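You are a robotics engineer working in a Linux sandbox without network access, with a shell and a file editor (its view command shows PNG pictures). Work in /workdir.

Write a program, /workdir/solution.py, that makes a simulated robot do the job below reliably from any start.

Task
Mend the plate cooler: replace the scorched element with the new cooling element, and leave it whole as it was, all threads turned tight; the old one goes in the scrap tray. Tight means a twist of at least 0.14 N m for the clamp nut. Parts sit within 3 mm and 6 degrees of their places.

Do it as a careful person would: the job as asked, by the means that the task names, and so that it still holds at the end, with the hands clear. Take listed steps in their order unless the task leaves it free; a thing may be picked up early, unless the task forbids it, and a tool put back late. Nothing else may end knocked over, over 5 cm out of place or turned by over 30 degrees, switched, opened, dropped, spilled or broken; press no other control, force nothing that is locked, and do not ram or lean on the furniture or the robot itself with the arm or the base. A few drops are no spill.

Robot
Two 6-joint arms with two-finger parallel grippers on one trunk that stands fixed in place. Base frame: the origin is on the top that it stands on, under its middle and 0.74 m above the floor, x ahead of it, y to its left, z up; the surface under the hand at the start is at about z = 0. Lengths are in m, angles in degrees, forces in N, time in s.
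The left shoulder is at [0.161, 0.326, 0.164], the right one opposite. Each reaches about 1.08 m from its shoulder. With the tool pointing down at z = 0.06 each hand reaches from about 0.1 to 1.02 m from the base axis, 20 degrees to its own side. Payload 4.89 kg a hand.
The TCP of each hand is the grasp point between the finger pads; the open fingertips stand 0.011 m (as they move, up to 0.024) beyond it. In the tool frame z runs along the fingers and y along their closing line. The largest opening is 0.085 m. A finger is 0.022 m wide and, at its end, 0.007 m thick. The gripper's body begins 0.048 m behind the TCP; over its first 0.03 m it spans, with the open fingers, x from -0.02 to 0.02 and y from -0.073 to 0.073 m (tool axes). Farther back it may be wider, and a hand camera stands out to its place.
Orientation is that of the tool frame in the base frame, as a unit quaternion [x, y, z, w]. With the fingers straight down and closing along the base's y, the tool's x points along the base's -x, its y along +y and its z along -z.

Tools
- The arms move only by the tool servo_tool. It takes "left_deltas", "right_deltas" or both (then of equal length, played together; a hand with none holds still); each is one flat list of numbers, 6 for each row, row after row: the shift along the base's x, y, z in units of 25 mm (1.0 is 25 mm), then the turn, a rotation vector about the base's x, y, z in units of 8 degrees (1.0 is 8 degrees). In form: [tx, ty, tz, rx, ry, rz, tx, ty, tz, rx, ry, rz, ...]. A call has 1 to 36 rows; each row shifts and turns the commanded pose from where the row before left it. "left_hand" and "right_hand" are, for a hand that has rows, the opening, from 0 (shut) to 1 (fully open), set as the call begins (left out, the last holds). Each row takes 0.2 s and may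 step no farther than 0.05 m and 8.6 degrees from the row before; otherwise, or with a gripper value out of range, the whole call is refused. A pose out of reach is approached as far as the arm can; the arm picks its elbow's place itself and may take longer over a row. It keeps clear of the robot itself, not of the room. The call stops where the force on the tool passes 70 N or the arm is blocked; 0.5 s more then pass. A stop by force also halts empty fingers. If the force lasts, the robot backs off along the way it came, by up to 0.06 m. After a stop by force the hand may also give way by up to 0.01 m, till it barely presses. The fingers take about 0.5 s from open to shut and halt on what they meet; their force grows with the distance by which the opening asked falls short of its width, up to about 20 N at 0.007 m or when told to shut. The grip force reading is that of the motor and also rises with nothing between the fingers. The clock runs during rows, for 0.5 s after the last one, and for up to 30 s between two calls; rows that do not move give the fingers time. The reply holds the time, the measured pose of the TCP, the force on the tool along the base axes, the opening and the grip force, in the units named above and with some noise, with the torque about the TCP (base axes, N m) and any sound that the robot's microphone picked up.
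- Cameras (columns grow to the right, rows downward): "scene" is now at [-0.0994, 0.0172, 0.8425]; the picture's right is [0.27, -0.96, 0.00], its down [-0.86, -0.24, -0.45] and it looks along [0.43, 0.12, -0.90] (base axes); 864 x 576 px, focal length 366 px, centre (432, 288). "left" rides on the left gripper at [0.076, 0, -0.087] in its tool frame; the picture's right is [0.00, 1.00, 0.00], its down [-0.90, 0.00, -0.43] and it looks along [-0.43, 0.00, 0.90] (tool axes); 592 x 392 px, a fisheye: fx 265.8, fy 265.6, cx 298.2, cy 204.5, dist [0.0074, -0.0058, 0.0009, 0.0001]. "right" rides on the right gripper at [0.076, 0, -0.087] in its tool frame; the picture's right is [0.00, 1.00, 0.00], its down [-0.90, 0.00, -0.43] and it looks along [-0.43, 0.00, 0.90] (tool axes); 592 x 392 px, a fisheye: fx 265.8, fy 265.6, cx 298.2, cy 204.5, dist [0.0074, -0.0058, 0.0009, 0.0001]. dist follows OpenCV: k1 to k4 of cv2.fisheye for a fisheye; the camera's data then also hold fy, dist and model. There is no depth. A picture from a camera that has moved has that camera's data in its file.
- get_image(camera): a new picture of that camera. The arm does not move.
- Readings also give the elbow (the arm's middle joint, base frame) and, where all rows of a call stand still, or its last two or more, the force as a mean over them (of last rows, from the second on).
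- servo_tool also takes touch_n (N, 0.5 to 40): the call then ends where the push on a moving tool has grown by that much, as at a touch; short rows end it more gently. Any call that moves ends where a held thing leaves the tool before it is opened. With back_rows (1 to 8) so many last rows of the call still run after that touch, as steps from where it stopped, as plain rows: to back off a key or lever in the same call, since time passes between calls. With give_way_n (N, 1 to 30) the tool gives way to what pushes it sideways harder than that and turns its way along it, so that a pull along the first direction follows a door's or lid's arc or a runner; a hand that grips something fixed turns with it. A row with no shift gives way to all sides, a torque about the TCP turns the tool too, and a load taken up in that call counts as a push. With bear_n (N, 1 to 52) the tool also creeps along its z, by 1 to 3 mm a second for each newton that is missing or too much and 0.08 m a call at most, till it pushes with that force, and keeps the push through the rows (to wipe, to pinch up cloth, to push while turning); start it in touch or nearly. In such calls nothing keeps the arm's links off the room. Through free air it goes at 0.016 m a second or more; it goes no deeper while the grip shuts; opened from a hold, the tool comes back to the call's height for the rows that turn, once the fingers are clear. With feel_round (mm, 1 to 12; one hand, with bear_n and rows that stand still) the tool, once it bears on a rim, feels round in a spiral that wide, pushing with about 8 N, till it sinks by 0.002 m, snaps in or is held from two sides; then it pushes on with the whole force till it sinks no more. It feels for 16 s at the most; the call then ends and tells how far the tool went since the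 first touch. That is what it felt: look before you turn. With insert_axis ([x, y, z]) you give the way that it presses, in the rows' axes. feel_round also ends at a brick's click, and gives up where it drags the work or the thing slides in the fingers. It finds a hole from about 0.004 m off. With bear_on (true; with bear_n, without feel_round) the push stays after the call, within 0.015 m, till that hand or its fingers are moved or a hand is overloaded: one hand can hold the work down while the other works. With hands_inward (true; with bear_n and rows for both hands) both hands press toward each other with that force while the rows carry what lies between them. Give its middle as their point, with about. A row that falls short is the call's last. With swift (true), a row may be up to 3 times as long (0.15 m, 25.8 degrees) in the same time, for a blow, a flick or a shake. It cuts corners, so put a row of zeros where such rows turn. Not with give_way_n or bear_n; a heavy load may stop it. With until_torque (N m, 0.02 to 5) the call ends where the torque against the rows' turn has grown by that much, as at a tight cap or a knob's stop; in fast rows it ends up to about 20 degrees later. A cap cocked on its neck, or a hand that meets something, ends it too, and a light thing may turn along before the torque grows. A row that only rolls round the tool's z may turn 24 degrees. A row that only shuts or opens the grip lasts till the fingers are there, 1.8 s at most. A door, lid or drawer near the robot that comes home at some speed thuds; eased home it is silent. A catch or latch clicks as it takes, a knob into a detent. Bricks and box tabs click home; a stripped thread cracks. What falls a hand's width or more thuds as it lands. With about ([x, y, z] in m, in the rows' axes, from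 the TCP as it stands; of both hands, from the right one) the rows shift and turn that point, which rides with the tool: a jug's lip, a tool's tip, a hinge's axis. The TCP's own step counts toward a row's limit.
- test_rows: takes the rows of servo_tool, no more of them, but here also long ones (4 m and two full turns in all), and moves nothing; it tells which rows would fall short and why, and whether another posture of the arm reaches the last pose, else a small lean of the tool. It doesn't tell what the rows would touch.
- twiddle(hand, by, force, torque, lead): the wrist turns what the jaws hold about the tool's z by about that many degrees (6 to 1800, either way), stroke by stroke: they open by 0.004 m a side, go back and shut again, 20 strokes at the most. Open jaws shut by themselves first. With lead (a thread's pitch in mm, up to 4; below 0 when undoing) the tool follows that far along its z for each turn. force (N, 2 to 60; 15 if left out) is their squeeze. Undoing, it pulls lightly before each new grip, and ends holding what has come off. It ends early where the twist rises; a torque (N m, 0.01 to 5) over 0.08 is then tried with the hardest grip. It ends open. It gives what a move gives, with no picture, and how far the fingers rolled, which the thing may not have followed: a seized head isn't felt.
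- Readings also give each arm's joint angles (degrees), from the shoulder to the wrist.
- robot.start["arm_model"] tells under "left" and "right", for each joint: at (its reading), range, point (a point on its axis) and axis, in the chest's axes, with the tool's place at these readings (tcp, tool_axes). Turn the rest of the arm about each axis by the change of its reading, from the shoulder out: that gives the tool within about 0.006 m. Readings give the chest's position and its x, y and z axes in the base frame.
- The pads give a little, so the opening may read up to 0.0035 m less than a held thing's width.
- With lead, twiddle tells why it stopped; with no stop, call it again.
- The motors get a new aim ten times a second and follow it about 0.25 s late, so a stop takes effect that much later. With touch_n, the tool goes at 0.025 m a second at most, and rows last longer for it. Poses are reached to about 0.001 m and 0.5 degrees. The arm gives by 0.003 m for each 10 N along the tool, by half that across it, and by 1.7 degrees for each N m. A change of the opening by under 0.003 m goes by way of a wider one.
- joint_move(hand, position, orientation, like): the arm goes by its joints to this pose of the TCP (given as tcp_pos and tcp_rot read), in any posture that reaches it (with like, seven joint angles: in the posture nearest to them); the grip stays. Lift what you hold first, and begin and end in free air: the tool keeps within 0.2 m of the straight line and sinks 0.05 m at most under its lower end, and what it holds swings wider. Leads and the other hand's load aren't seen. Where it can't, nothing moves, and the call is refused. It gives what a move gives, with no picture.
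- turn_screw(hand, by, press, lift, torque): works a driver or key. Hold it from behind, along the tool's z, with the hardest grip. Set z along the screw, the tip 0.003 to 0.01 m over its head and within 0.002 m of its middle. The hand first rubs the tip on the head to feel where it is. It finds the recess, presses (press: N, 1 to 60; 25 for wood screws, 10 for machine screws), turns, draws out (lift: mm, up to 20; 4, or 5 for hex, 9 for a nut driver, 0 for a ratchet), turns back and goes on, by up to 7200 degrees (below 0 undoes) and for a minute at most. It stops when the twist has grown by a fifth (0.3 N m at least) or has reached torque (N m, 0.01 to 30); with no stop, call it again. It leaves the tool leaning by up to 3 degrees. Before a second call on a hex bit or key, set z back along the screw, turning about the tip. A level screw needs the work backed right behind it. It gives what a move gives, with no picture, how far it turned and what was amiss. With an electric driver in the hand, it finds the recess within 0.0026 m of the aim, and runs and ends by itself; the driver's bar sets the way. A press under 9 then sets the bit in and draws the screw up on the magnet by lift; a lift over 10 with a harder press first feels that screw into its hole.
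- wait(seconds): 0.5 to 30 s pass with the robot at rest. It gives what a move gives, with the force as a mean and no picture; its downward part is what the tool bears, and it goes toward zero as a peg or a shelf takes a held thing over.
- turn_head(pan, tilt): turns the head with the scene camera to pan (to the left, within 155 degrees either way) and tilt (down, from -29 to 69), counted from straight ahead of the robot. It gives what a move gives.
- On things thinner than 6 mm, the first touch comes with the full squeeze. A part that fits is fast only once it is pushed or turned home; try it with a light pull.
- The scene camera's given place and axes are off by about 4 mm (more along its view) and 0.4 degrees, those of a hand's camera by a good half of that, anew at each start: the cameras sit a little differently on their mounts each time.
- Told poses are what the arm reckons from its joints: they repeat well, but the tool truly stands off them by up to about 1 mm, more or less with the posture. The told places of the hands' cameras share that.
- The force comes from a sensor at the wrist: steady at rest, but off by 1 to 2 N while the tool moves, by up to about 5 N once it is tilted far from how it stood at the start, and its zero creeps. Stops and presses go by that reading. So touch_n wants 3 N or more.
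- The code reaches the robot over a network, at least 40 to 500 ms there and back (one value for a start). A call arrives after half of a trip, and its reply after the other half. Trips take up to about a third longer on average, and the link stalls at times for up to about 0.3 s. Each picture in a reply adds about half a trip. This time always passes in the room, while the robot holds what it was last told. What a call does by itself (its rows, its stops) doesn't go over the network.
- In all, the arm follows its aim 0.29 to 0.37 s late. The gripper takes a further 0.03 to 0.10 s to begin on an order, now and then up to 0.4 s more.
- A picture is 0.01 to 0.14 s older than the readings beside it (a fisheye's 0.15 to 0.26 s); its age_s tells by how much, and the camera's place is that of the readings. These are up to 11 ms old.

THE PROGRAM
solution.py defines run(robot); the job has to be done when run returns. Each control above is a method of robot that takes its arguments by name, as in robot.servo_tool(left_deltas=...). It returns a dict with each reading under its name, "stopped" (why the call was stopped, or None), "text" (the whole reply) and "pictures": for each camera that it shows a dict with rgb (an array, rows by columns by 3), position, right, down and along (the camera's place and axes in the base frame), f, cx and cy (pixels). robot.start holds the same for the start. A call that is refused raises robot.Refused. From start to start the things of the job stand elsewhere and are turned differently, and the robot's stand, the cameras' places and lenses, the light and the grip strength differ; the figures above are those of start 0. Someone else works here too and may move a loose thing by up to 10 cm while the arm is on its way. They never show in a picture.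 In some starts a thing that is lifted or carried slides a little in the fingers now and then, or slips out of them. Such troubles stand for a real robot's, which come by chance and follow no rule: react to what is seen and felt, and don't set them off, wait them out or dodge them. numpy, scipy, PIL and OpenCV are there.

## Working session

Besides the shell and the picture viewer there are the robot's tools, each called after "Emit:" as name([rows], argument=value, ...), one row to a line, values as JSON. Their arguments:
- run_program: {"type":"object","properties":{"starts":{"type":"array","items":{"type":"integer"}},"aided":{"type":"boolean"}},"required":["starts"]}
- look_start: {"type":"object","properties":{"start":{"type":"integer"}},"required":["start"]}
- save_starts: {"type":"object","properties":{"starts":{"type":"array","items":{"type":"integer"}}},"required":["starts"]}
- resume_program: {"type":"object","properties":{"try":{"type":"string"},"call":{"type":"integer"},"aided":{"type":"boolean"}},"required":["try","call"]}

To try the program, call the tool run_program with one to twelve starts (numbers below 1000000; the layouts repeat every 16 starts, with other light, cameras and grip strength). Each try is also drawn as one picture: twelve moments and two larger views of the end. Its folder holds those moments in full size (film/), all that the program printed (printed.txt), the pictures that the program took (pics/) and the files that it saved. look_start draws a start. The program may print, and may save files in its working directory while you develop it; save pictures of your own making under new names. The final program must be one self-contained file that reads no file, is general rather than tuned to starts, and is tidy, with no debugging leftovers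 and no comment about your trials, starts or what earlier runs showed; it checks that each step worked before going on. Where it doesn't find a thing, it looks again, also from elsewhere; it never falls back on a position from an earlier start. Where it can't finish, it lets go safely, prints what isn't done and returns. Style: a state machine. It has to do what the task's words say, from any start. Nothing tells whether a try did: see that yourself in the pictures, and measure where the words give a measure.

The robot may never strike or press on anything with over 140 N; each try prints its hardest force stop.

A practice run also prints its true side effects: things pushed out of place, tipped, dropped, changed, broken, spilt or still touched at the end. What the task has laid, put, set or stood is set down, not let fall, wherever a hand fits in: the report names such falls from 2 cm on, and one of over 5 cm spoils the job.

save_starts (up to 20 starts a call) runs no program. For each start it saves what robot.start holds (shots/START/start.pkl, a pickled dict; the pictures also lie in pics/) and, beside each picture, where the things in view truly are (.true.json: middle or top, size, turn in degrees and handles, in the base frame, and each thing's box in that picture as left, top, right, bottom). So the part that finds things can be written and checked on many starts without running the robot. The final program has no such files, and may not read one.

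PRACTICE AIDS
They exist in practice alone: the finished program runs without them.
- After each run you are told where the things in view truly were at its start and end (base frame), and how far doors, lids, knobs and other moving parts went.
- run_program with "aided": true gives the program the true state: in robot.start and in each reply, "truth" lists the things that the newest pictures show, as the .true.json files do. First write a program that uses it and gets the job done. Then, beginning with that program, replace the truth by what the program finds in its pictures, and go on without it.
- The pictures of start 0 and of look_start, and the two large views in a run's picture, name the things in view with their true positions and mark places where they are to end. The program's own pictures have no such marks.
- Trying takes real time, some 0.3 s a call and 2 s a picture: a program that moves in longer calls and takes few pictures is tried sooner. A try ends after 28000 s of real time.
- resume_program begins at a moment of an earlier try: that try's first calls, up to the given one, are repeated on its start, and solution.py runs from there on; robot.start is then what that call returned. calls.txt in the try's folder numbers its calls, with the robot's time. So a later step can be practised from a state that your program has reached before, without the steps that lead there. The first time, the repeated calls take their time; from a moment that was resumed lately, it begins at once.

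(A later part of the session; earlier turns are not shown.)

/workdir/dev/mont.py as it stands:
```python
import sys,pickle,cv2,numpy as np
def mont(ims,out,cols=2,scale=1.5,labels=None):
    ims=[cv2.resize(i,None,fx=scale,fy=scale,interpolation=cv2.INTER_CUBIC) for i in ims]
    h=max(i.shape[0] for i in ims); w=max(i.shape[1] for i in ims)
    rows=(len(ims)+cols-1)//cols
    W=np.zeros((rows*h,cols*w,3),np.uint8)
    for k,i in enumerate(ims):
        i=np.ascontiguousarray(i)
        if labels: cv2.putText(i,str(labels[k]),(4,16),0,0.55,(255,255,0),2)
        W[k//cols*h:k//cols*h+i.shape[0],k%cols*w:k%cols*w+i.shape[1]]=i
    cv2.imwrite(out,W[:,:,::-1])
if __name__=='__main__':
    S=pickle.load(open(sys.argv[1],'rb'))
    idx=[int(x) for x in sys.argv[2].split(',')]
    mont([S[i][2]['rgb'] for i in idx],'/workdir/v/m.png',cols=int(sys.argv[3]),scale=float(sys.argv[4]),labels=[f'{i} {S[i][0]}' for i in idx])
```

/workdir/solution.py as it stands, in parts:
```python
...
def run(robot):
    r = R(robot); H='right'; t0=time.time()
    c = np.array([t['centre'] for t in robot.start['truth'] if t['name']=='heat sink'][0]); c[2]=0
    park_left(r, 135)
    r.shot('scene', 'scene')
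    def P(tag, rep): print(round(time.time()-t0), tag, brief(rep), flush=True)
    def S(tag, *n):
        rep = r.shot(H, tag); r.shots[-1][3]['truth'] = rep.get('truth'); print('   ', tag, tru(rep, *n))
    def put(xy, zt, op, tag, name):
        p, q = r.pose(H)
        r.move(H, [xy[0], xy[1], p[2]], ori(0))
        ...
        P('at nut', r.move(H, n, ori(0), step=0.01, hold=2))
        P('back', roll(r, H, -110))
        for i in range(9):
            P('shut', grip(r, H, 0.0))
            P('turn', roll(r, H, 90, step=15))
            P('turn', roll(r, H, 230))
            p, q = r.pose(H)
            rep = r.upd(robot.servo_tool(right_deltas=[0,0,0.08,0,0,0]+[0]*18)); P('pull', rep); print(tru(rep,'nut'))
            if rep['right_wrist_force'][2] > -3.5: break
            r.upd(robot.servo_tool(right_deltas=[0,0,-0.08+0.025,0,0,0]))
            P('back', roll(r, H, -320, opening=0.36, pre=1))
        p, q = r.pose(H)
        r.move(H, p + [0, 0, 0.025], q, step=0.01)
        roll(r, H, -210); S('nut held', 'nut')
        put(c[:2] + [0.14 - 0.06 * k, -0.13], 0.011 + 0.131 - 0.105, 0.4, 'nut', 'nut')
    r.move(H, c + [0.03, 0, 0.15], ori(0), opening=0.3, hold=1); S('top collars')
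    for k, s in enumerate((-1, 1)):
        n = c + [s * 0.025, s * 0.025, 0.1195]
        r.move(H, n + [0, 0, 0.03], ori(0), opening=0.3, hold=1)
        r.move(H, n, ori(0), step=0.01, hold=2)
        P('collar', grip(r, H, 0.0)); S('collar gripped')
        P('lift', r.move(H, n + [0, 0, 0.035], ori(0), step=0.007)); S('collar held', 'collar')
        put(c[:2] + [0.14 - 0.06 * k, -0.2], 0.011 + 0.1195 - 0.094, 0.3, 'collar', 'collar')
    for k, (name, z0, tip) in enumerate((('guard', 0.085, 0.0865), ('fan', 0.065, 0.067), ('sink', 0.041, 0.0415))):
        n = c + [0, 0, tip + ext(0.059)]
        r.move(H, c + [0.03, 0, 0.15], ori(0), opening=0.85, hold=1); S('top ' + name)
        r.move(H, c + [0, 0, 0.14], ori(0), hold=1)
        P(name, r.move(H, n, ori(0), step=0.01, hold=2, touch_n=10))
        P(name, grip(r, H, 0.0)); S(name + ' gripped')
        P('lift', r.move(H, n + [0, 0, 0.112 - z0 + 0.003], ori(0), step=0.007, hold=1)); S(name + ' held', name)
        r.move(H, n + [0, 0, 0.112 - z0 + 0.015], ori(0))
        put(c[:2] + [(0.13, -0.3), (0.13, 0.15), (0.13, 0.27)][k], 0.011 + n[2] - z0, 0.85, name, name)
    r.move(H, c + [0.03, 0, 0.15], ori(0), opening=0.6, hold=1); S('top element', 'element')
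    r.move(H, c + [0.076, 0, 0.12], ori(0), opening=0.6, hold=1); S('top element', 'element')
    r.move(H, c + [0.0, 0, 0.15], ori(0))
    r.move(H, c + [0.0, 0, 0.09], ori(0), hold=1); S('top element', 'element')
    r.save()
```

```bash
cd /workdir; head -12 runs/006_start0/printed.txt | cut -c1-220; echo; head -32 runs/006_start5/printed.txt | cut -c1-170
```

```text
    top []
9 at nut t=12.1 p=[0.2753, 0.1452, 0.1313] r=[0.2 0.3 0.5] F=[-0.3, -0.3, -0.4] T=[0.04, -0.05, 0.0] o=0.0312 g=0.0 st=None []
10 back t=13.8 p=[0.2753, 0.1451, 0.1312] r=[  -0.3    0.7 -109.7] F=[-0.1, -0.7, 0.2] T=[0.1, -0.01, 0.01] o=0.0312 g=0.0 st=None []
13 shut t=15.0 p=[0.2751, 0.145, 0.1313] r=[  -0.4    0.7 -109.8] F=[-1.0, -1.0, 0.2] T=[0.03, 0.03, -0.02] o=0.0195 g=20.0 st=None []
19 turn t=16.9 p=[0.2744, 0.1449, 0.1314] r=[  0.1   0.5 -19.8] F=[-1.1, -0.5, 0.6] T=[-0.12, -0.07, -0.02] o=0.0195 g=19.4 st=None []
26 turn t=19.6 p=[0.275, 0.1457, 0.1318] r=[  -0.2    0.2 -149.9] F=[-1.1, 0.1, 2.8] T=[-0.16, -0.13, -0.03] o=0.0195 g=19.7 st=None []
29 pull t=21.2 p=[0.275, 0.1457, 0.1318] r=[  -0.2    0.3 -149.7] F=[0.2, 0.2, -3.2] T=[0.0, -0.01, -0.03] o=0.0195 g=20.3 st=None []
[('clamp nut', [0.325, 0.195, 0.113], -90.0, 0), ('clamp nut', [0.275, 0.145, 0.114], -129.0, 0)]
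    nut held [('clamp nut', [0.326, 0.101, 0.114], -180.0, 26), ('clamp nut', [0.276, 0.146, 0.137], 21.0, 26)]
stopped stopped in row 4 (right hand): the force on the tool passed its limit at 77 N (the readings are from after the stop); the commanded pose is now the measured one
stopped stopped in row 3 (right hand): the force on the tool changed by as much as was asked; the commanded pose now lies on the row's line, as far along as the tool got
56 put t=30.0 p=[0.4426, 0.0422, 0.1173] r=[-0.9 -1.1 -0.5] F=[0.2, 0.1, -5.2] T=[-0.02, -0.1, 0.03] o=0.0192 g=19.7 st=stopped in row 3 (right hand): the force on the tool changed by as much as was asked; the commanded 

    top []
9 at nut t=14.3 p=[0.2255, 0.0949, 0.1304] r=[ 0.   0.  -0.1] F=[-0.3, 0.0, 0.4] T=[0.01, -0.05, 0.02] o=0.0301 g=0.0 st=None []
10 back t=16.1 p=[0.2255, 0.0949, 0.1303] r=[ 0.000e+00  1.000e-01 -1.101e+02] F=[-0.3, 0.3, 0.4] T=[-0.05, -0.04, 0.01] o=0.0304 g=0.0 st=None []
12 shut t=17.3 p=[0.2254, 0.095, 0.1304] r=[   0.     0.  -110.1] F=[-0.4, 0.4, 0.6] T=[-0.01, -0.05, -0.02] o=0.0195 g=22.3 st=None []
18 turn t=19.2 p=[0.2253, 0.0947, 0.1306] r=[  0.1   0.  -19.8] F=[0.0, 0.3, 0.5] T=[-0.03, 0.02, 0.01] o=0.0195 g=22.7 st=None []
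25 turn t=22.0 p=[0.2256, 0.0948, 0.131] r=[  -0.2    0.2 -149.9] F=[-0.1, 0.6, 0.9] T=[-0.04, -0.05, -0.01] o=0.0195 g=22.9 st=None []
28 pull t=23.6 p=[0.2256, 0.0948, 0.131] r=[  -0.2    0.3 -150. ] F=[-0.3, 0.8, -3.9] T=[0.04, -0.02, -0.01] o=0.0195 g=22.3 st=None []
[('clamp nut', [0.275, 0.145, 0.113], -90.0, 0), ('clamp nut', [0.225, 0.095, 0.114], -129.0, 0)]
33 back t=28.5 p=[0.2253, 0.0948, 0.1307] r=[   0.3    0.3 -110.1] F=[0.1, 0.3, 0.0] T=[-0.04, 0.01, 0.0] o=0.0307 g=0.0 st=None []
34 shut t=29.7 p=[0.2253, 0.0948, 0.1307] r=[   0.3    0.3 -109.9] F=[0.1, 0.2, 0.6] T=[-0.03, -0.01, 0.01] o=0.0195 g=22.7 st=None []
38 turn t=31.6 p=[0.2254, 0.0947, 0.1308] r=[  0.1   0.3 -19.7] F=[-2.9, -1.0, 0.9] T=[0.05, 0.02, -0.02] o=0.0195 g=23.0 st=None []
45 turn t=34.4 p=[0.2257, 0.0949, 0.1313] r=[  -0.9   -0.2 -149.6] F=[-0.3, 0.7, 1.6] T=[-0.25, -0.08, -0.02] o=0.0192 g=23.3 st=None []
48 pull t=36.0 p=[0.2257, 0.0946, 0.1319] r=[  -0.9   -0.2 -149.7] F=[0.6, 0.2, -5.1] T=[-0.2, -0.04, -0.01] o=0.0192 g=23.1 st=None []
[('clamp nut', [0.275, 0.145, 0.113], -90.0, 0), ('clamp nut', [0.225, 0.095, 0.115], -172.0, 0)]
53 back t=40.9 p=[0.2255, 0.0947, 0.1314] r=[  -0.8    0.3 -110.1] F=[-0.1, 0.4, 0.1] T=[-0.05, -0.01, 0.0] o=0.0307 g=0.0 st=None []
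55 shut t=42.1 p=[0.2253, 0.0947, 0.1316] r=[  -0.8    0.3 -109.9] F=[-1.2, 0.5, 0.7] T=[-0.07, 0.01, 0.02] o=0.02 g=22.9 st=None []
60 turn t=44.0 p=[0.2253, 0.0945, 0.1318] r=[ -0.1   0.6 -19.9] F=[-1.0, 0.3, 0.4] T=[-0.08, -0.02, -0.01] o=0.0195 g=22.7 st=None []
66 turn t=46.8 p=[0.2257, 0.0948, 0.1323] r=[  -0.5    0.  -149.9] F=[-0.5, 1.5, 0.2] T=[-0.23, -0.04, -0.01] o=0.0195 g=23.3 st=None []
69 pull t=48.4 p=[0.2257, 0.0945, 0.1326] r=[  -0.5    0.3 -150. ] F=[0.4, 0.5, -5.2] T=[-0.2, -0.02, -0.01] o=0.0195 g=22.7 st=None []
[('clamp nut', [0.275, 0.145, 0.113], -90.0, 0), ('clamp nut', [0.225, 0.095, 0.115], 143.0, 0)]
74 back t=53.3 p=[0.2254, 0.0946, 0.133] r=[  -0.3    0.3 -110.1] F=[0.2, 0.1, 0.2] T=[-0.02, 0.03, 0.0] o=0.0307 g=0.1 st=None []
76 shut t=54.5 p=[0.2253, 0.0946, 0.1331] r=[  -0.3    0.4 -109.9] F=[-0.8, 0.3, 0.4] T=[-0.03, -0.03, 0.02] o=0.02 g=22.9 st=None []
80 turn t=56.4 p=[0.2252, 0.0946, 0.1333] r=[  0.    0.3 -20. ] F=[-3.0, -0.8, 3.1] T=[0.1, -0.06, -0.03] o=0.0195 g=22.9 st=None []
86 turn t=59.2 p=[0.226, 0.0949, 0.1338] r=[  -0.6   -0.3 -150. ] F=[-0.7, -0.7, 3.6] T=[-0.03, -0.06, -0.01] o=0.0195 g=23.2 st=None []
89 pull t=60.8 p=[0.226, 0.0948, 0.1338] r=[  -0.6   -0.2 -150.1] F=[-0.5, 0.7, -2.7] T=[-0.05, -0.11, 0.03] o=0.0195 g=22.9 st=None []
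[('clamp nut', [0.275, 0.145, 0.113], -90.0, 0), ('clamp nut', [0.225, 0.095, 0.116], 98.0, 0)]
    nut held [('clamp nut', [0.292, 0.088, 0.12], -143.0, 20), ('clamp nut', [0.226, 0.096, 0.143], -117.0, 20)]
stopped stopped in row 4 (right hand): the held thing left the tool; the commanded pose is now the measured one
stopped stopped in row 3 (right hand): the force on the tool changed by as much as was asked; the commanded pose now lies on the row's line, as far along as the tool got
115 put t=69.5 p=[0.3911, -0.0084, 0.1177] r=[ 0.6 -0.2  0.6] F=[0.1, -0.3, -2.8] T=[0.11, -0.03, -0.01] o=0.0192 g=22.9 st=stopped in row 3 (right hand): the force on th
    nut down [('clamp nut', [0.415, 0.052, 0.113], -76.0, 0), ('clamp nut', [0.379, -0.008, 0.115], -111.0, 0)]
    nut above [('clamp nut', [0.434, 0.039, 0.113], -80.0, 0), ('clamp nut', [0.394, -0.019, 0.115], -96.0, 0)]
```

```bash
cd /workdir; cat > dev/base.py <<'E'
import numpy as np, pickle, time
from scipy.spatial.transform import Rotation as Rot
np.set_printoptions(suppress=True, precision=2, linewidth=200)
DOWN = Rot.from_quat([0, 1, 0, 0])

def ori(yaw=0.0, pitch=0.0, roll=0.0):
    return Rot.from_euler('z', yaw, degrees=True) * Rot.from_euler('y', pitch, degrees=True) * Rot.from_euler('x', roll, degrees=True) * DOWN

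def ext(w):
    return float(np.interp(w, [0, 0.0215, 0.0405, 0.0592, 0.0853], [0.0236, 0.0236, 0.0222, 0.0185, 0.0104]))

class R:
    def __init__(s, robot, h='right'):
        s.r = robot; s.last = robot.start; s.shots = []; s.h = h; s.sync(); s.t0 = time.time()
    def pose(s, h=None):
        h = h or s.h
        return np.array(s.last[h + '_tcp_pos']), Rot.from_quat(s.last[h + '_tcp_rot'])
    def sync(s):
        s.p, s.q = s.pose()
    def upd(s, rep):
        s.last = rep
        return rep
    def rows(s, rows, opening=None, **kw):
        rows = np.array(rows, float)
        while len(rows):
            part, rows = rows[:36], rows[36:]
            a = {s.h + '_deltas': [float(x) for x in (part / [0.025, 0.025, 0.025, 8, 8, 8]).ravel()]}
            if opening is not None: a[s.h + '_hand'] = opening
            rep = s.upd(s.r.servo_tool(**a, **kw))
            p0, q0 = s.p, s.q
            for x in part:
                s.p = s.p + x[:3]; s.q = Rot.from_rotvec(x[3:], degrees=True) * s.q
            if rep['stopped']:
                d = s.p - p0
                if "row's line" in rep['stopped'] and np.linalg.norm(d) > 1e-6 and np.abs(part[:, 3:]).sum() < 0.01:
                    u = d / np.linalg.norm(d); s.p = p0 + u * np.dot(s.pose()[0] - p0, u)
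                else: s.sync()
                break
        return rep
    def move(s, p, rot=None, step=0.03, ang=7.5, hold=0, opening=None, **kw):
        if rot is None: rot = s.q
        d = np.array(p) - s.p; w = (rot * s.q.inv()).as_rotvec(degrees=True)
        n = max(1, int(np.ceil(np.linalg.norm(d) / step)), int(np.ceil(np.linalg.norm(w) / ang)))
        return s.rows([list(d / n) + list(w / n)] * n + [[0] * 6] * hold, opening, **kw)
    def roll(s, deg, opening=None, pre=0, step=23.9, tail=(), **kw):
        n = int(np.ceil(abs(deg) / step)); z = s.q.apply([0, 0, -1])
        return s.rows([[0] * 6] * pre + [[0, 0, 0] + list(z * deg / n)] * n + list(tail), opening, **kw)
    def grip(s, opening):
        return s.rows([[0] * 6], opening)
    def shot(s, tag='', *names, cam=None):
        cam = cam or s.h
        rep = s.r.get_image(camera=cam)
        st = {k: v for k, v in s.last.items() if k not in ('pictures', 'text')}; st['truth'] = rep.get('truth')
        s.shots.append((tag, cam, rep['pictures'][cam], st))
        if names: print('   ', tag, tru(rep, *names))
        return rep
    def P(s, tag):
        rep, h = s.last, s.h
        extra = [l for l in rep['text'].split('\n') if not l.startswith(('left', 'right', 'chest', 'head', 'clock', 'stopped in'))]
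        p, q = s.pose()
        print(f"{round(time.time()-s.t0)} {tag} t={rep['clock']} p={p*1000} e={(p-s.p)*1000} er={(q*s.q.inv()).as_rotvec(degrees=True)} F={rep[h+'_wrist_force']} T={rep[h+'_wrist_torque']} o={rep[h+'_opening']} g={rep[h+'_gripper_force']} st={(rep['stopped'] or '')[:90]} {extra}", flush=True)
    def save(s, name='shots.pkl'):
        pickle.dump(s.shots, open(name, 'wb'))

def tru(rep, *names):
    return [(t['name'], t['centre'], t['yaw'], t['tilt']) for t in rep.get('truth', []) if 'centre' in t and 'yaw' in t and any(n in t['name'] for n in names)]

def park_left(r, bearing=170, rad=0.42, z=0.38):
    p, q = r.pose('left')
    b = np.array([0.06, 0.42]); d = p[:2] - b
    a0 = np.arctan2(d[1], d[0]); r0 = np.hypot(*d); n = 24
    rows = []; prev = p
    for i in range(1, n + 1):
        a = a0 + (np.radians(bearing) - a0) * i / n; rr = r0 + (rad - r0) * i / n
        nx = np.array([b[0] + rr * np.cos(a), b[1] + rr * np.sin(a), p[2] + (z - p[2]) * i / n])
        rows += list((nx - prev) / 0.025) + [0, 0, (bearing - np.degrees(a0)) / n / 8]; prev = nx
    return r.upd(r.r.servo_tool(left_deltas=[float(x) for x in rows]))
E
cat dev/base.py > solution.py; cat >> solution.py <<'E'

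def run(robot):
    r = R(robot); r.q = ori(0); Z=[0]*6
    c = np.array([t['centre'] for t in robot.start['truth'] if t['name']=='heat sink'][0]); c[2]=0
    park_left(r, 135)
    r.shot('scene', cam='scene')
    P, S = r.P, r.shot
    def put(xy, zt, op, tag, name):
        r.move([xy[0], xy[1], r.p[2]], ori(0))
        r.move([xy[0], xy[1], zt + 0.006], ori(0))
        r.move([xy[0], xy[1], zt - 0.004], ori(0), step=0.002, touch_n=3); P('put')
        r.grip(op); S(tag + ' down', name)
        r.move([xy[0] + 0.02, xy[1], 0.075], ori(0), hold=1); S(tag + ' above')
        r.move([xy[0] + 0.02, xy[1], 0.16], ori(0))
    r.move(c + [0.03, 0, 0.17], ori(0), opening=0.4); P('a')
    for i in range(2): r.rows([Z]); P('still')
    for d in (0.0002, 0.0002, 0.0002, -0.0002, -0.0002, -0.0005, -0.0005):
        r.rows([[d, d, d, 0, 0, 0]]); P(f'step {d}')
    S('top')
    for yaw in (-90, 0, 90, 180):
        r.roll(-90 if yaw == -90 else 90)
        r.move(c + Rot.from_euler('z', yaw, degrees=True).apply([0.03, 0, 0.15]), ori(yaw), hold=1); P('cal'); S('cal')
    r.roll(-180)
    for k, s in enumerate((-1, 1)):
        n = c + [s * 0.025, s * 0.025, 0.131]
        r.move(n + [0, 0, 0.03], ori(0), opening=0.36, hold=1)
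        r.move(n, ori(0), step=0.01, hold=2); P('at nut')
        r.roll(-110)
        for i in range(10):
            r.grip(0.0); P('shut')
            r.roll(320, tail=[[0,0,0.002,0,0,0], Z, Z, Z]); P('pull'); print(tru(r.last,'nut', 'cold'))
            if r.last['right_wrist_force'][2] > -1.5:
                r.rows([[0,0,0.002,0,0,0], Z, Z, Z]); P('pull2')
                if r.last['right_wrist_force'][2] > -1.5: break
            n = n + [0, 0, 0.00062]
            r.move(n)
            r.roll(-320, opening=0.36, pre=1)
        r.move(r.p + [0, 0, 0.025], step=0.01); P('lifted')
        r.roll(-210); S('nut held', 'nut')
        put(c[:2] + [0.14 - 0.06 * k, -0.13], 0.011 + 0.131 - 0.105, 0.4, 'nut', 'nut')
    r.move(c + [0.03, 0, 0.15], ori(0), opening=0.3, hold=1); S('top collars')
    for k, s in enumerate((-1, 1)):
        n = c + [s * 0.025, s * 0.025, 0.1195]
        r.move(n + [0, 0, 0.03], ori(0), opening=0.3, hold=1)
        r.move(n, ori(0), step=0.01, hold=2)
        r.grip(0.0); P('collar'); S('collar gripped')
        r.move(n + [0, 0, 0.035], ori(0), step=0.007); P('lift'); S('collar held', 'collar')
        put(c[:2] + [0.14 - 0.06 * k, -0.2], 0.011 + 0.1195 - 0.094, 0.3, 'collar', 'collar')
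    for k, (name, z0, tip) in enumerate((('guard', 0.085, 0.0865), ('fan', 0.065, 0.067), ('sink', 0.041, 0.0415))):
        n = c + [0, 0, tip + ext(0.059)]
        r.move(c + [0.03, 0, 0.15], ori(0), opening=0.85, hold=1); S('top ' + name)
        r.move(c + [0, 0, 0.14], ori(0), hold=1)
        r.move(n, ori(0), step=0.01, hold=2, touch_n=10); P(name)
        r.grip(0.0); P(name); S(name + ' gripped')
        r.move(n + [0, 0, 0.112 - z0 + 0.003], ori(0), step=0.007, hold=2); P('lift'); S(name + ' held', name)
        r.move(n + [0, 0, 0.112 - z0 + 0.015], ori(0)); S(name + ' held')
        put(c[:2] + [(0.13, -0.3), (0.13, 0.15), (0.13, 0.27)][k], 0.011 + n[2] - z0, 0.85, name, name)
    r.move(c + [0.03, 0, 0.15], ori(0), opening=0.6, hold=1); S('top element', 'element')
    r.move(c + [0.076, 0, 0.12], ori(0), opening=0.6, hold=1); S('top element')
    r.move(c + [0.0, 0, 0.15], ori(0))
    r.move(c + [0.0, 0, 0.09], ori(0), hold=1); S('top element')
    r.save()
    print('\n' * 3000)
E
```

```text
(no output)
```

Emit:
run_program(starts=[0,5], aided=true)

```text
start 0: the program ran to its end; ended at 321 s after 199 calls; force stops 0; side effects: pc base is still touched; picture: runs/007_start0/film.png
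truly, at the start (base frame, m): cooling element middle [0.265, 0.36, 0.022], turned -90.0 degrees; heat sink middle [0.3, 0.17, 0.053], turned -90.0 degrees; square fan middle [0.3, 0.17, 0.075], turned -90.0 degrees; filter guard middle [0.3, 0.17, 0.09], turned -90.0 degrees; stud collar middle [0.325, 0.195, 0.1], turned -90.0 degrees; stud collar middle [0.275, 0.145, 0.1], turned -90.0 degrees; clamp nut middle [0.325, 0.195, 0.113], turned -90.0 degrees; clamp nut middle [0.275, 0.145, 0.113], turned -90.0 degrees; scrap tray top [0.27, -0.05, 0.015], turned 90.0 degrees; scrap tray middle [0.27, -0.05, 0.02], turned -90.0 degrees; cold plate middle [0.3, 0.17, 0.062], turned -90.0 degrees; beige project board middle [0.34, 0.17, 0.01], turned -90.0 degrees; cooler leaflet middle [0.614, 0.18, 0.133], turned -90.0 degrees; grey work sock middle [0.391, 0.701, 0.003], its own corners (two of the hem, then the upper outer ends) [[0.575, 0.649, 0.006], [0.391, 0.79, 0.001], [0.189, 0.693, 0.002], [0.227, 0.622, 0.005]], the middle of its top edge [0.413, 0.689, 0.002], 100% lying open; grey work sock middle [0.391, 0.826, 0.003], its own corners (two of the hem, then the upper outer ends) [[0.575, 0.774, 0.006], [0.391, 0.915, 0.001], [0.189, 0.818, 0.002], [0.227, 0.747, 0.005]], the middle of its top edge [0.413, 0.814, 0.002], 100% lying open
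truly, at the end (base frame, m): cooling element middle [0.265, 0.36, 0.022], turned -90.0 degrees; heat sink middle [0.413, 0.404, 0.023], turned -90.0 degrees; square fan middle [0.43, 0.32, 0.021], turned -90.0 degrees; filter guard middle [0.431, -0.13, 0.016], turned -90.0 degrees; stud collar middle [0.381, -0.03, 0.017], turned -69.0 degrees; stud collar middle [0.442, -0.03, 0.017], turned -49.0 degrees; clamp nut middle [0.382, 0.04, 0.019], turned 113.0 degrees; clamp nut middle [0.441, 0.039, 0.019], turned 113.0 degrees; scorched element middle [0.3, 0.17, 0.039], turned -89.0 degrees; scrap tray top [0.27, -0.05, 0.015], turned 90.0 degrees; cold plate middle [0.3, 0.17, 0.062], turned -90.0 degrees; beige project board middle [0.34, 0.17, 0.01], turned -90.0 degrees; scrap tray middle [0.27, -0.05, 0.02], turned -90.0 degrees; cooler leaflet middle [0.614, 0.18, 0.133], turned -90.0 degrees

start 5: the program ran to its end; ended at 333 s after 200 calls; force stops 0; side effects: none; picture: runs/007_start5/film.png
truly, at the start (base frame, m): cooling element middle [0.215, 0.31, 0.022], turned -90.0 degrees; heat sink middle [0.25, 0.12, 0.053], turned -90.0 degrees; square fan middle [0.25, 0.12, 0.075], turned -90.0 degrees; filter guard middle [0.25, 0.12, 0.09], turned -90.0 degrees; stud collar middle [0.275, 0.145, 0.1], turned -90.0 degrees; stud collar middle [0.225, 0.095, 0.1], turned -90.0 degrees; clamp nut middle [0.275, 0.145, 0.113], turned -90.0 degrees; clamp nut middle [0.225, 0.095, 0.113], turned -90.0 degrees; scrap tray top [0.22, -0.1, 0.015], turned 90.0 degrees; orange t-shirt middle [0.333, -0.411, 0.046], its own corners (two of the hem, then the upper outer ends) [[0.326, -0.315, 0.008], [0.352, -0.421, 0.006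], [0.202, -0.329, 0.016], [0.395, -0.341, 0.005]], the middle of its top edge [0.296, -0.521, 0.008], 12% lying open; washing basket middle [0.308, -0.527, 0.043], turned 178.0 degrees; grey work sock middle [0.341, 0.651, 0.003], its own corners (two of the hem, then the upper outer ends) [[0.525, 0.599, 0.006], [0.341, 0.74, 0.001], [0.139, 0.643, 0.002], [0.177, 0.572, 0.005]], the middle of its top edge [0.363, 0.639, 0.002], 100% lying open; scrap tray middle [0.22, -0.1, 0.02], turned -90.0 degrees; cooler leaflet middle [0.565, 0.12, 0.133], turned -90.0 degrees
truly, at the end (base frame, m): cooling element middle [0.215, 0.31, 0.022], turned -90.0 degrees; heat sink middle [0.38, 0.39, 0.023], turned -90.0 degrees; square fan middle [0.381, 0.27, 0.021], turned -90.0 degrees; filter guard middle [0.381, -0.18, 0.016], turned -90.0 degrees; stud collar middle [0.331, -0.08, 0.017], turned -71.0 degrees; stud collar middle [0.391, -0.08, 0.017], turned -61.0 degrees; clamp nut middle [0.331, -0.011, 0.019], turned 116.0 degrees; clamp nut middle [0.391, -0.011, 0.019], turned 116.0 degrees; scorched element middle [0.251, 0.12, 0.039], turned -90.0 degrees; scrap tray top [0.22, -0.1, 0.015], turned 90.0 degrees; cold plate middle [0.251, 0.12, 0.062], turned -90.0 degrees; beige project board middle [0.29, 0.12, 0.01], turned -90.0 degrees; scrap tray middle [0.22, -0.1, 0.02], turned -90.0 degrees; cooler leaflet middle [0.565, 0.12, 0.133], turned -90.0 degrees; green wiping cloth middle [0.017, 0.776, 0.02], its own corners [[-0.006, 0.851, 0.01], [-0.076, 0.706, 0.005], [0.106, 0.707, 0.014], [0.085, 0.851, 0.042]], 30% lying open; cloth basket middle [0.015, 0.695, 0.025], turned -90.0 degrees
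```

```bash
cd /workdir; d=$(ls -d runs/*_start0 | tail -1); echo $d; grep -v '^$' $d/printed.txt | cut -c1-200 | head -52
```

```text
runs/007_start0
6 a t=8.3 p=[330.3 169.7 170. ] e=[ 0.3 -0.3  0. ] er=[-0.34  0.11 -0.11] F=[0.2, -0.5, -0.3] T=[0.07, 0.05, 0.0] o=0.034 g=0.0 st= []
7 still t=9.2 p=[330.3 169.5 170.2] e=[ 0.3 -0.5  0.2] er=[-0.23  0.11 -0.11] F=[0.1, -0.6, 0.1] T=[0.08, 0.02, 0.0] o=0.034 g=0.0 st= []
7 still t=10.2 p=[330.3 169.5 170.1] e=[ 0.3 -0.5  0.1] er=[-0.23  0.11 -0.11] F=[0.1, -0.8, 0.1] T=[0.09, 0.01, 0.0] o=0.034 g=0.1 st= []
8 step 0.0002 t=11.1 p=[330.3 169.5 170.1] e=[ 0.1 -0.7 -0.1] er=[-0.23  0.11 -0.11] F=[0.0, -0.8, -0.3] T=[0.1, 0.0, 0.0] o=0.034 g=0.0 st= []
9 step 0.0002 t=12.1 p=[330.3 169.5 170.1] e=[-0.1 -0.9 -0.3] er=[-0.23  0.11 -0.11] F=[0.0, -0.9, -0.2] T=[0.11, -0.01, 0.0] o=0.034 g=0.0 st= []
9 step 0.0002 t=13.0 p=[331.3 171.  171.5] e=[0.7 0.4 0.9] er=[-0.23  0.11 -0.11] F=[-0.2, -0.8, -0.8] T=[0.12, -0.03, 0.01] o=0.034 g=0.2 st= []
10 step -0.0002 t=14.0 p=[330.5 169.5 171.1] e=[ 0.1 -0.9  0.7] er=[-0.23  0.11 -0.11] F=[-0.7, -0.8, -0.2] T=[0.13, -0.09, 0.0] o=0.034 g=0.1 st= []
11 step -0.0002 t=14.9 p=[330.5 169.7 171. ] e=[ 0.3 -0.5  0.8] er=[-0.23  0.11 -0.11] F=[0.0, -0.9, -0.6] T=[0.13, 0.01, 0.01] o=0.034 g=0.0 st= []
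11 step -0.0005 t=15.8 p=[329.7 169.6 169.9] e=[ 0.  -0.1  0.2] er=[-0.23  0.11 -0.11] F=[-0.4, -0.9, -0.4] T=[0.13, -0.05, 0.01] o=0.034 g=0.0 st= []
12 step -0.0005 t=16.8 p=[329.8 169.5 169.9] e=[0.6 0.3 0.7] er=[-0.23  0.11 -0.11] F=[-0.4, -0.1, -0.6] T=[0.03, -0.05, 0.0] o=0.034 g=0.1 st= []
15 cal t=19.8 p=[300.4 139.6 150.9] e=[ 0.4 -0.4  0.9] er=[-0.08 -0.08  0.16] F=[0.3, 0.3, -0.2] T=[-0.02, 0.04, 0.0] o=0.034 g=0.0 st= []
17 cal t=23.0 p=[330.  168.9 150. ] e=[ 0.  -1.1  0. ] er=[-0.11  0.   -0.11] F=[-0.2, 0.0, 0.0] T=[0.0, -0.03, 0.0] o=0.034 g=0.1 st= []
20 cal t=26.1 p=[300.  199.6 150. ] e=[ 0.  -0.4  0. ] er=[ 0.    0.16 -0.32] F=[0.1, 0.3, -0.4] T=[-0.05, 0.03, -0.02] o=0.034 g=0.1 st= []
23 cal t=29.2 p=[270.  169.3 150.4] e=[ 0.  -0.7  0.4] er=[ 0.11 -0.11 -0.11] F=[0.0, -0.1, -1.0] T=[0.01, -0.01, 0.01] o=0.034 g=0.1 st= []
28 at nut t=34.5 p=[275.  144.8 131.3] e=[ 0.  -0.2  0.3] er=[0.   0.11 0.11] F=[-0.4, -0.2, -0.3] T=[0.03, -0.06, 0.01] o=0.03 g=0.2 st= []
31 shut t=37.4 p=[274.9 144.8 131.3] e=[-0.1 -0.2  0.3] er=[0.03 0.16 0.05] F=[-0.2, 0.0, 1.3] T=[0.05, 0.09, -0.02] o=0.0195 g=20.1 st= []
41 pull t=42.0 p=[274.8 144.7 132.1] e=[-0.2 -0.3 -0.9] er=[-0.22 -0.06  0.02] F=[-0.4, -0.3, -3.1] T=[-0.06, -0.15, -0.02] o=0.0195 g=19.7 st= []
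[('clamp nut', [0.325, 0.195, 0.113], -89.0, 0), ('clamp nut', [0.275, 0.145, 0.114], -130.0, 0), ('cold plate', [0.3, 0.17, 0.062], -89.0, 0)]
47 shut t=48.1 p=[274.9 144.8 131.8] e=[-0.1  -0.2   0.18] er=[-0.07  0.09 -0.2 ] F=[-1.3, -0.1, 0.1] T=[0.02, -0.02, 0.0] o=0.0195 g=19.7 st= []
56 pull t=52.4 p=[275.  144.8 132.6] e=[ 0.   -0.2  -1.02] er=[-0.14  0.08 -0.09] F=[0.1, -0.4, -3.0] T=[0.12, 0.0, 0.0] o=0.0195 g=20.0 st= []
[('clamp nut', [0.325, 0.195, 0.113], -90.0, 0), ('clamp nut', [0.275, 0.145, 0.114], -170.0, 0), ('cold plate', [0.3, 0.17, 0.062], -90.0, 0)]
62 shut t=58.4 p=[274.8 144.7 132.2] e=[-0.2  -0.3  -0.04] er=[-0.07  0.09 -0.11] F=[0.0, 0.6, 0.0] T=[-0.05, 0.05, -0.01] o=0.02 g=19.3 st= []
70 pull t=62.8 p=[275.  144.8 133. ] e=[ 0.   -0.2  -1.24] er=[-0.14  0.08  0.02] F=[0.4, 0.9, -6.4] T=[-0.03, -0.01, 0.0] o=0.0195 g=19.5 st= []
[('clamp nut', [0.325, 0.195, 0.113], -90.0, 0), ('clamp nut', [0.275, 0.145, 0.115], 143.0, 0), ('cold plate', [0.3, 0.17, 0.062], -90.0, 0)]
76 shut t=68.8 p=[274.7 144.8 133.4] e=[-0.3  -0.2   0.54] er=[ 0.04 -0.25 -0.11] F=[-1.1, 0.3, -0.4] T=[0.04, -0.07, 0.0] o=0.02 g=19.5 st= []
83 pull t=73.2 p=[275.3 144.9 134.3] e=[ 0.3  -0.1  -0.56] er=[-0.11 -0.03 -0.09] F=[0.0, 0.4, -3.2] T=[0.05, 0.0, -0.01] o=0.0195 g=19.4 st= []
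[('clamp nut', [0.325, 0.195, 0.113], -90.0, 0), ('clamp nut', [0.275, 0.145, 0.116], 98.0, 0), ('cold plate', [0.3, 0.17, 0.062], -90.0, 0)]
88 shut t=79.2 p=[275.  144.8 134. ] e=[ 0.   -0.2   0.52] er=[-0.03 -0.16 -0.11] F=[-0.2, 0.0, -0.3] T=[0.03, 0.14, 0.02] o=0.02 g=20.1 st= []
95 pull t=83.5 p=[275.2 144.8 134.7] e=[ 0.2  -0.2  -0.78] er=[-0.11 -0.03  0.02] F=[-0.2, 1.0, -3.2] T=[-0.04, -0.05, 0.0] o=0.0195 g=20.2 st= []
[('clamp nut', [0.325, 0.195, 0.113], -90.0, 0), ('clamp nut', [0.275, 0.145, 0.116], 53.0, 0), ('cold plate', [0.3, 0.17, 0.062], -90.0, 0)]
100 shut t=89.5 p=[275.  144.9 134.3] e=[ 0.  -0.1  0.2] er=[-0.06 -0.32  0.05] F=[0.1, 0.8, 0.1] T=[-0.04, 0.03, 0.01] o=0.02 g=19.8 st= []
106 pull t=93.9 p=[275.3 144.9 135. ] e=[ 0.3 -0.1 -1.1] er=[-0.11 -0.03  0.13] F=[-0.6, 0.4, -3.4] T=[0.07, -0.09, 0.0] o=0.0195 g=19.5 st= []
[('clamp nut', [0.325, 0.195, 0.113], -90.0, 0), ('clamp nut', [0.275, 0.145, 0.117], 8.0, 0), ('cold plate', [0.3, 0.17, 0.062], -90.0, 0)]
111 shut t=99.9 p=[275.  144.8 134.8] e=[ 0.   -0.2   0.08] er=[-0.03 -0.16 -0.11] F=[-0.1, 0.0, -0.5] T=[0.06, 0.05, 0.0] o=0.02 g=19.3 st= []
118 pull t=104.2 p=[275.1 144.5 137. ] e=[ 0.1  -0.5   0.28] er=[-0.19 -0.17 -0.2 ] F=[-0.9, -0.6, -0.8] T=[0.08, -0.13, 0.0] o=0.0195 g=19.9 st= []
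[('clamp nut', [0.325, 0.195, 0.113], -90.0, 0), ('clamp nut', [0.275, 0.144, 0.119], -37.0, 0), ('cold plate', [0.3, 0.17, 0.062], -90.0, 0)]
120 pull2 t=105.8 p=[275.  144.5 139. ] e=[ 0.   -0.5   0.28] er=[-0.19 -0.17 -0.2 ] F=[-0.7, -0.5, -0.1] T=[0.08, -0.1, 0.0] o=0.0195 g=19.7 st= []
122 lifted t=107.1 p=[275.  144.4 163.9] e=[ 0.   -0.6   0.18] er=[-0.19 -0.17 -0.2 ] F=[-0.4, -0.2, -1.1] T=[0.03, -0.06, -0.01] o=0.0195 g=19.7 st= []
    nut held [('clamp nut', [0.325, 0.195, 0.113], -90.0, 0), ('clamp nut', [0.275, 0.145, 0.146], 113.0, 0)]
131 put t=115.5 p=[440.6  39.4  36.4] e=[ 0.6 -0.6  0. ] er=[-0.11  0.11  0.  ] F=[-0.6, 0.2, 0.4] T=[0.02, -0.1, 0.0] o=0.0195 g=19.7 st=stopped in row 5 (right hand): the force on the tool changed b
    nut down [('clamp nut', [0.325, 0.195, 0.113], -90.0, 0), ('clamp nut', [0.441, 0.039, 0.019], 113.0, 0)]
138 at nut t=123.7 p=[325.1 194.  130.7] e=[ 0.1 -1.  -0.3] er=[-0.11  0.11  0.  ] F=[-0.5, 0.7, -0.3] T=[-0.08, -0.08, 0.0] o=0.0307 g=0.1 st= []
142 shut t=126.5 p=[325.  194.2 130.8] e=[ 0.  -0.8 -0.2] er=[ 0.12  0.23 -0.2 ] F=[-1.1, 0.9, 0.1] T=[0.07, 0.01, 0.03] o=0.0195 g=19.7 st= []
151 pull t=130.9 p=[325.  194.4 131.5] e=[ 0.  -0.6 -1.5] er=[-0.14  0.08  0.13] F=[-0.5, 0.4, -3.1] T=[-0.09, -0.11, 0.0] o=0.0195 g=19.7 st= []
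[('clamp nut', [0.326, 0.194, 0.114], -129.0, 0), ('clamp nut', [0.441, 0.039, 0.019], 113.0, 0), ('cold plate', [0.301, 0.169, 0.062], -90.0, 0)]
157 shut t=136.9 p=[325.3 194.7 131.5] e=[ 0.3  -0.3  -0.12] er=[-0.03 -0.16  0.05] F=[-1.7, 1.1, 0.2] T=[-0.02, 0.05, 0.01] o=0.0195 g=19.7 st= []
167 pull t=141.2 p=[325.3 194.6 132. ] e=[ 0.3  -0.4  -1.62] er=[ 0.03 -0.11  0.13] F=[0.0, -0.2, -2.8] T=[0.13, 0.07, 0.0] o=0.0195 g=19.7 st= []
[('clamp nut', [0.326, 0.195, 0.114], -170.0, 0), ('clamp nut', [0.441, 0.039, 0.019], 113.0, 0), ('cold plate', [0.301, 0.17, 0.062], -90.0, 0)]
174 shut t=147.3 p=[325.3 194.9 132. ] e=[ 0.3  -0.1  -0.24] er=[0.   0.   0.05] F=[-1.4, 0.9, -0.8] T=[0.0, 0.01, 0.02] o=0.02 g=19.6 st= []
183 pull t=151.6 p=[325.4 194.6 132.7] e=[ 0.4  -0.4  -1.54] er=[ 0.03 -0.11  0.02] F=[-0.4, 0.8, -3.7] T=[-0.05, -0.04, 0.01] o=0.0195 g=20.1 st= []
[('clamp nut', [0.326, 0.194, 0.115], 143.0, 0), ('clamp nut', [0.441, 0.039, 0.019], 113.0, 0), ('cold plate', [0.301, 0.169, 0.062], -90.0, 0)]
189 shut t=157.6 p=[325.4 194.7 132.6] e=[ 0.4  -0.3  -0.26] er=[-0.09 -0.07  0.05] F=[-2.3, 1.1, -0.6] T=[-0.06, -0.03, 0.02] o=0.02 g=19.8 st= []
```

```bash
cd /workdir; grep -v '^$' runs/007_start0/printed.txt | cut -c1-190 | tail -32 | grep -v "^    "; python3 - <<'E'
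import pickle,cv2,sys
sys.path.insert(0,'dev')
from mont import mont
S=pickle.load(open('runs/007_start0/shots.pkl','rb'))
print([(i,s[0]) for i,s in enumerate(S)])
idx=[6,7,12,13,14,15,16,21,22,23,27,28,29,32,33,34,35,38,39,41]
mont([S[i][2]['rgb'][60:340,136:456] for i in idx],'v/m.png',5,1.1,[f'{i} {S[i][0]}' for i in idx])
E
```

```text
253 put t=204.1 p=[381.   39.8  34.8] e=[ 1.  -0.2  0. ] er=[-0.11  0.11  0.34] F=[-0.6, 0.3, 0.1] T=[0.0, -0.11, 0.01] o=0.0192 g=19.7 st=stopped in row 5 (right hand): the force on the too
264 collar t=214.8 p=[275.3 144.4 119.6] e=[ 0.3 -0.6  0.1] er=[-0.11  0.11  0.34] F=[0.1, -0.1, -0.9] T=[0.03, 0.01, 0.0] o=0.0127 g=19.9 st= []
266 lift t=216.6 p=[275.1 144.3 154.4] e=[ 0.1 -0.7 -0.1] er=[-0.11  0.11  0.34] F=[-0.6, 0.3, -1.6] T=[-0.02, -0.08, -0.01] o=0.0127 g=19.4 st= []
271 put t=222.6 p=[440.6 -29.7  36. ] e=[0.6 0.3 0. ] er=[0.   0.11 0.34] F=[-0.2, 0.2, 0.5] T=[0.0, -0.06, 0.01] o=0.0127 g=19.8 st=stopped in row 6 (right hand): the force on the tool chan
280 collar t=232.3 p=[325.2 194.9 119.1] e=[ 0.2 -0.1 -0.4] er=[0.   0.11 0.34] F=[0.0, 0.6, 0.0] T=[-0.05, -0.01, 0.0] o=0.012 g=19.9 st= []
282 lift t=234.1 p=[325.2 194.9 154. ] e=[ 0.2 -0.1 -0.5] er=[-0.11  0.11  0.34] F=[-0.5, -0.1, -0.9] T=[0.03, -0.08, -0.01] o=0.012 g=19.5 st= []
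289 put t=239.9 p=[380.3 -29.7  35.7] e=[0.3 0.3 0. ] er=[0.   0.11 0.34] F=[-0.4, 0.6, -0.2] T=[-0.07, -0.06, 0.02] o=0.012 g=19.7 st=stopped in row 6 (right hand): the force on the tool ch
297 guard t=250.4 p=[300.6 170.  105.6] e=[0.6  0.   0.56] er=[0.   0.11 0.34] F=[-0.2, 0.4, 0.2] T=[-0.04, -0.03, 0.01] o=0.0725 g=0.0 st= []
299 guard t=252.3 p=[300.  169.7 105.9] e=[ 0.   -0.3   0.86] er=[-0.11  0.    0.34] F=[1.0, 0.8, 2.2] T=[-0.12, 0.04, 0.0] o=0.0587 g=19.8 st= []
303 lift t=254.5 p=[300.2 170.1 135. ] e=[ 0.2   0.1  -0.04] er=[-0.11  0.11  0.34] F=[-0.1, 0.3, -1.2] T=[-0.03, -0.01, 0.0] o=0.0587 g=19.7 st= []
310 put t=261.9 p=[ 430.2 -130.3   31.6] e=[ 0.2 -0.3  0. ] er=[-0.11  0.11  0.34] F=[-0.1, -0.4, -0.8] T=[0.05, -0.02, 0.02] o=0.0587 g=19.7 st=stopped in row 6 (right hand): the force on t
320 fan t=273.8 p=[300.4 170.4  86. ] e=[0.4  0.4  0.46] er=[-0.11  0.11  0.34] F=[-0.5, 0.3, -1.0] T=[-0.04, -0.06, 0.01] o=0.072 g=0.2 st= []
322 fan t=275.6 p=[300.4 170.4  86.4] e=[0.4  0.4  0.86] er=[-0.11  0.11  0.34] F=[-0.9, -0.3, 1.5] T=[-0.03, -0.1, 0.01] o=0.0587 g=20.0 st= []
325 lift t=278.5 p=[300.2 170.  135.7] e=[0.2  0.   0.16] er=[-0.11  0.11  0.34] F=[0.1, -0.1, -1.3] T=[0.01, 0.02, -0.01] o=0.0587 g=19.6 st= []
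332 put t=285.2 p=[430.3 319.7  31.7] e=[ 0.3 -0.3  0. ] er=[-0.23  0.11  0.34] F=[0.4, 0.9, -0.3] T=[-0.12, 0.04, 0.02] o=0.0587 g=19.3 st=stopped in row 6 (right hand): the force on the to
342 sink t=297.4 p=[300.4 170.   60.2] e=[0.4  0.   0.16] er=[-0.23  0.11  0.34] F=[-0.4, 0.1, -1.1] T=[0.0, -0.08, 0.02] o=0.0732 g=0.0 st= []
344 sink t=299.2 p=[300.3 170.   60.5] e=[0.3  0.   0.46] er=[-0.23  0.11  0.34] F=[-1.1, 0.3, -1.2] T=[-0.05, -0.17, 0.02] o=0.0592 g=19.8 st= []
348 lift t=302.6 p=[300.3 169.7 133.8] e=[ 0.3  -0.3  -0.24] er=[-0.23  0.11  0.34] F=[0.0, 0.4, -2.5] T=[-0.06, 0.01, 0.0] o=0.0592 g=19.6 st= []
356 put t=309.8 p=[413.4 404.1  30.2] e=[-16.6 -35.9   0. ] er=[0.11 0.11 0.23] F=[-0.8, 0.0, -0.4] T=[-0.03, -0.14, 0.0] o=0.0592 g=20.1 st=stopped in row 6 (right hand): the force on the t
[(0, 'scene'), (1, 'top'), (2, 'cal'), (3, 'cal'), (4, 'cal'), (5, 'cal'), (6, 'nut held'), (7, 'nut down'), (8, 'nut above'), (9, 'nut held'), (10, 'nut down'), (11, 'nut above'), (12, 'top collars'), (13, 'collar gripped'), (14, 'collar held'), (15, 'collar down'), (16, 'collar above'), (17, 'collar gripped'), (18, 'collar held'), (19, 'collar down'), (20, 'collar above'), (21, 'top guard'), (22, 'guard gripped'), (23, 'guard held'), (24, 'guard held'), (25, 'guard down'), (26, 'guard above'), (27, 'top fan'), (28, 'fan gripped'), (29, 'fan held'), (30, 'fan held'), (31, 'fan down'), (32, 'fan above'), (33, 'top sink'), (34, 'sink gripped'), (35, 'sink held'), (36, 'sink held'), (37, 'sink down'), (38, 'sink above'), (39, 'top element'), (40, 'top element'), (41, 'top element')]
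```

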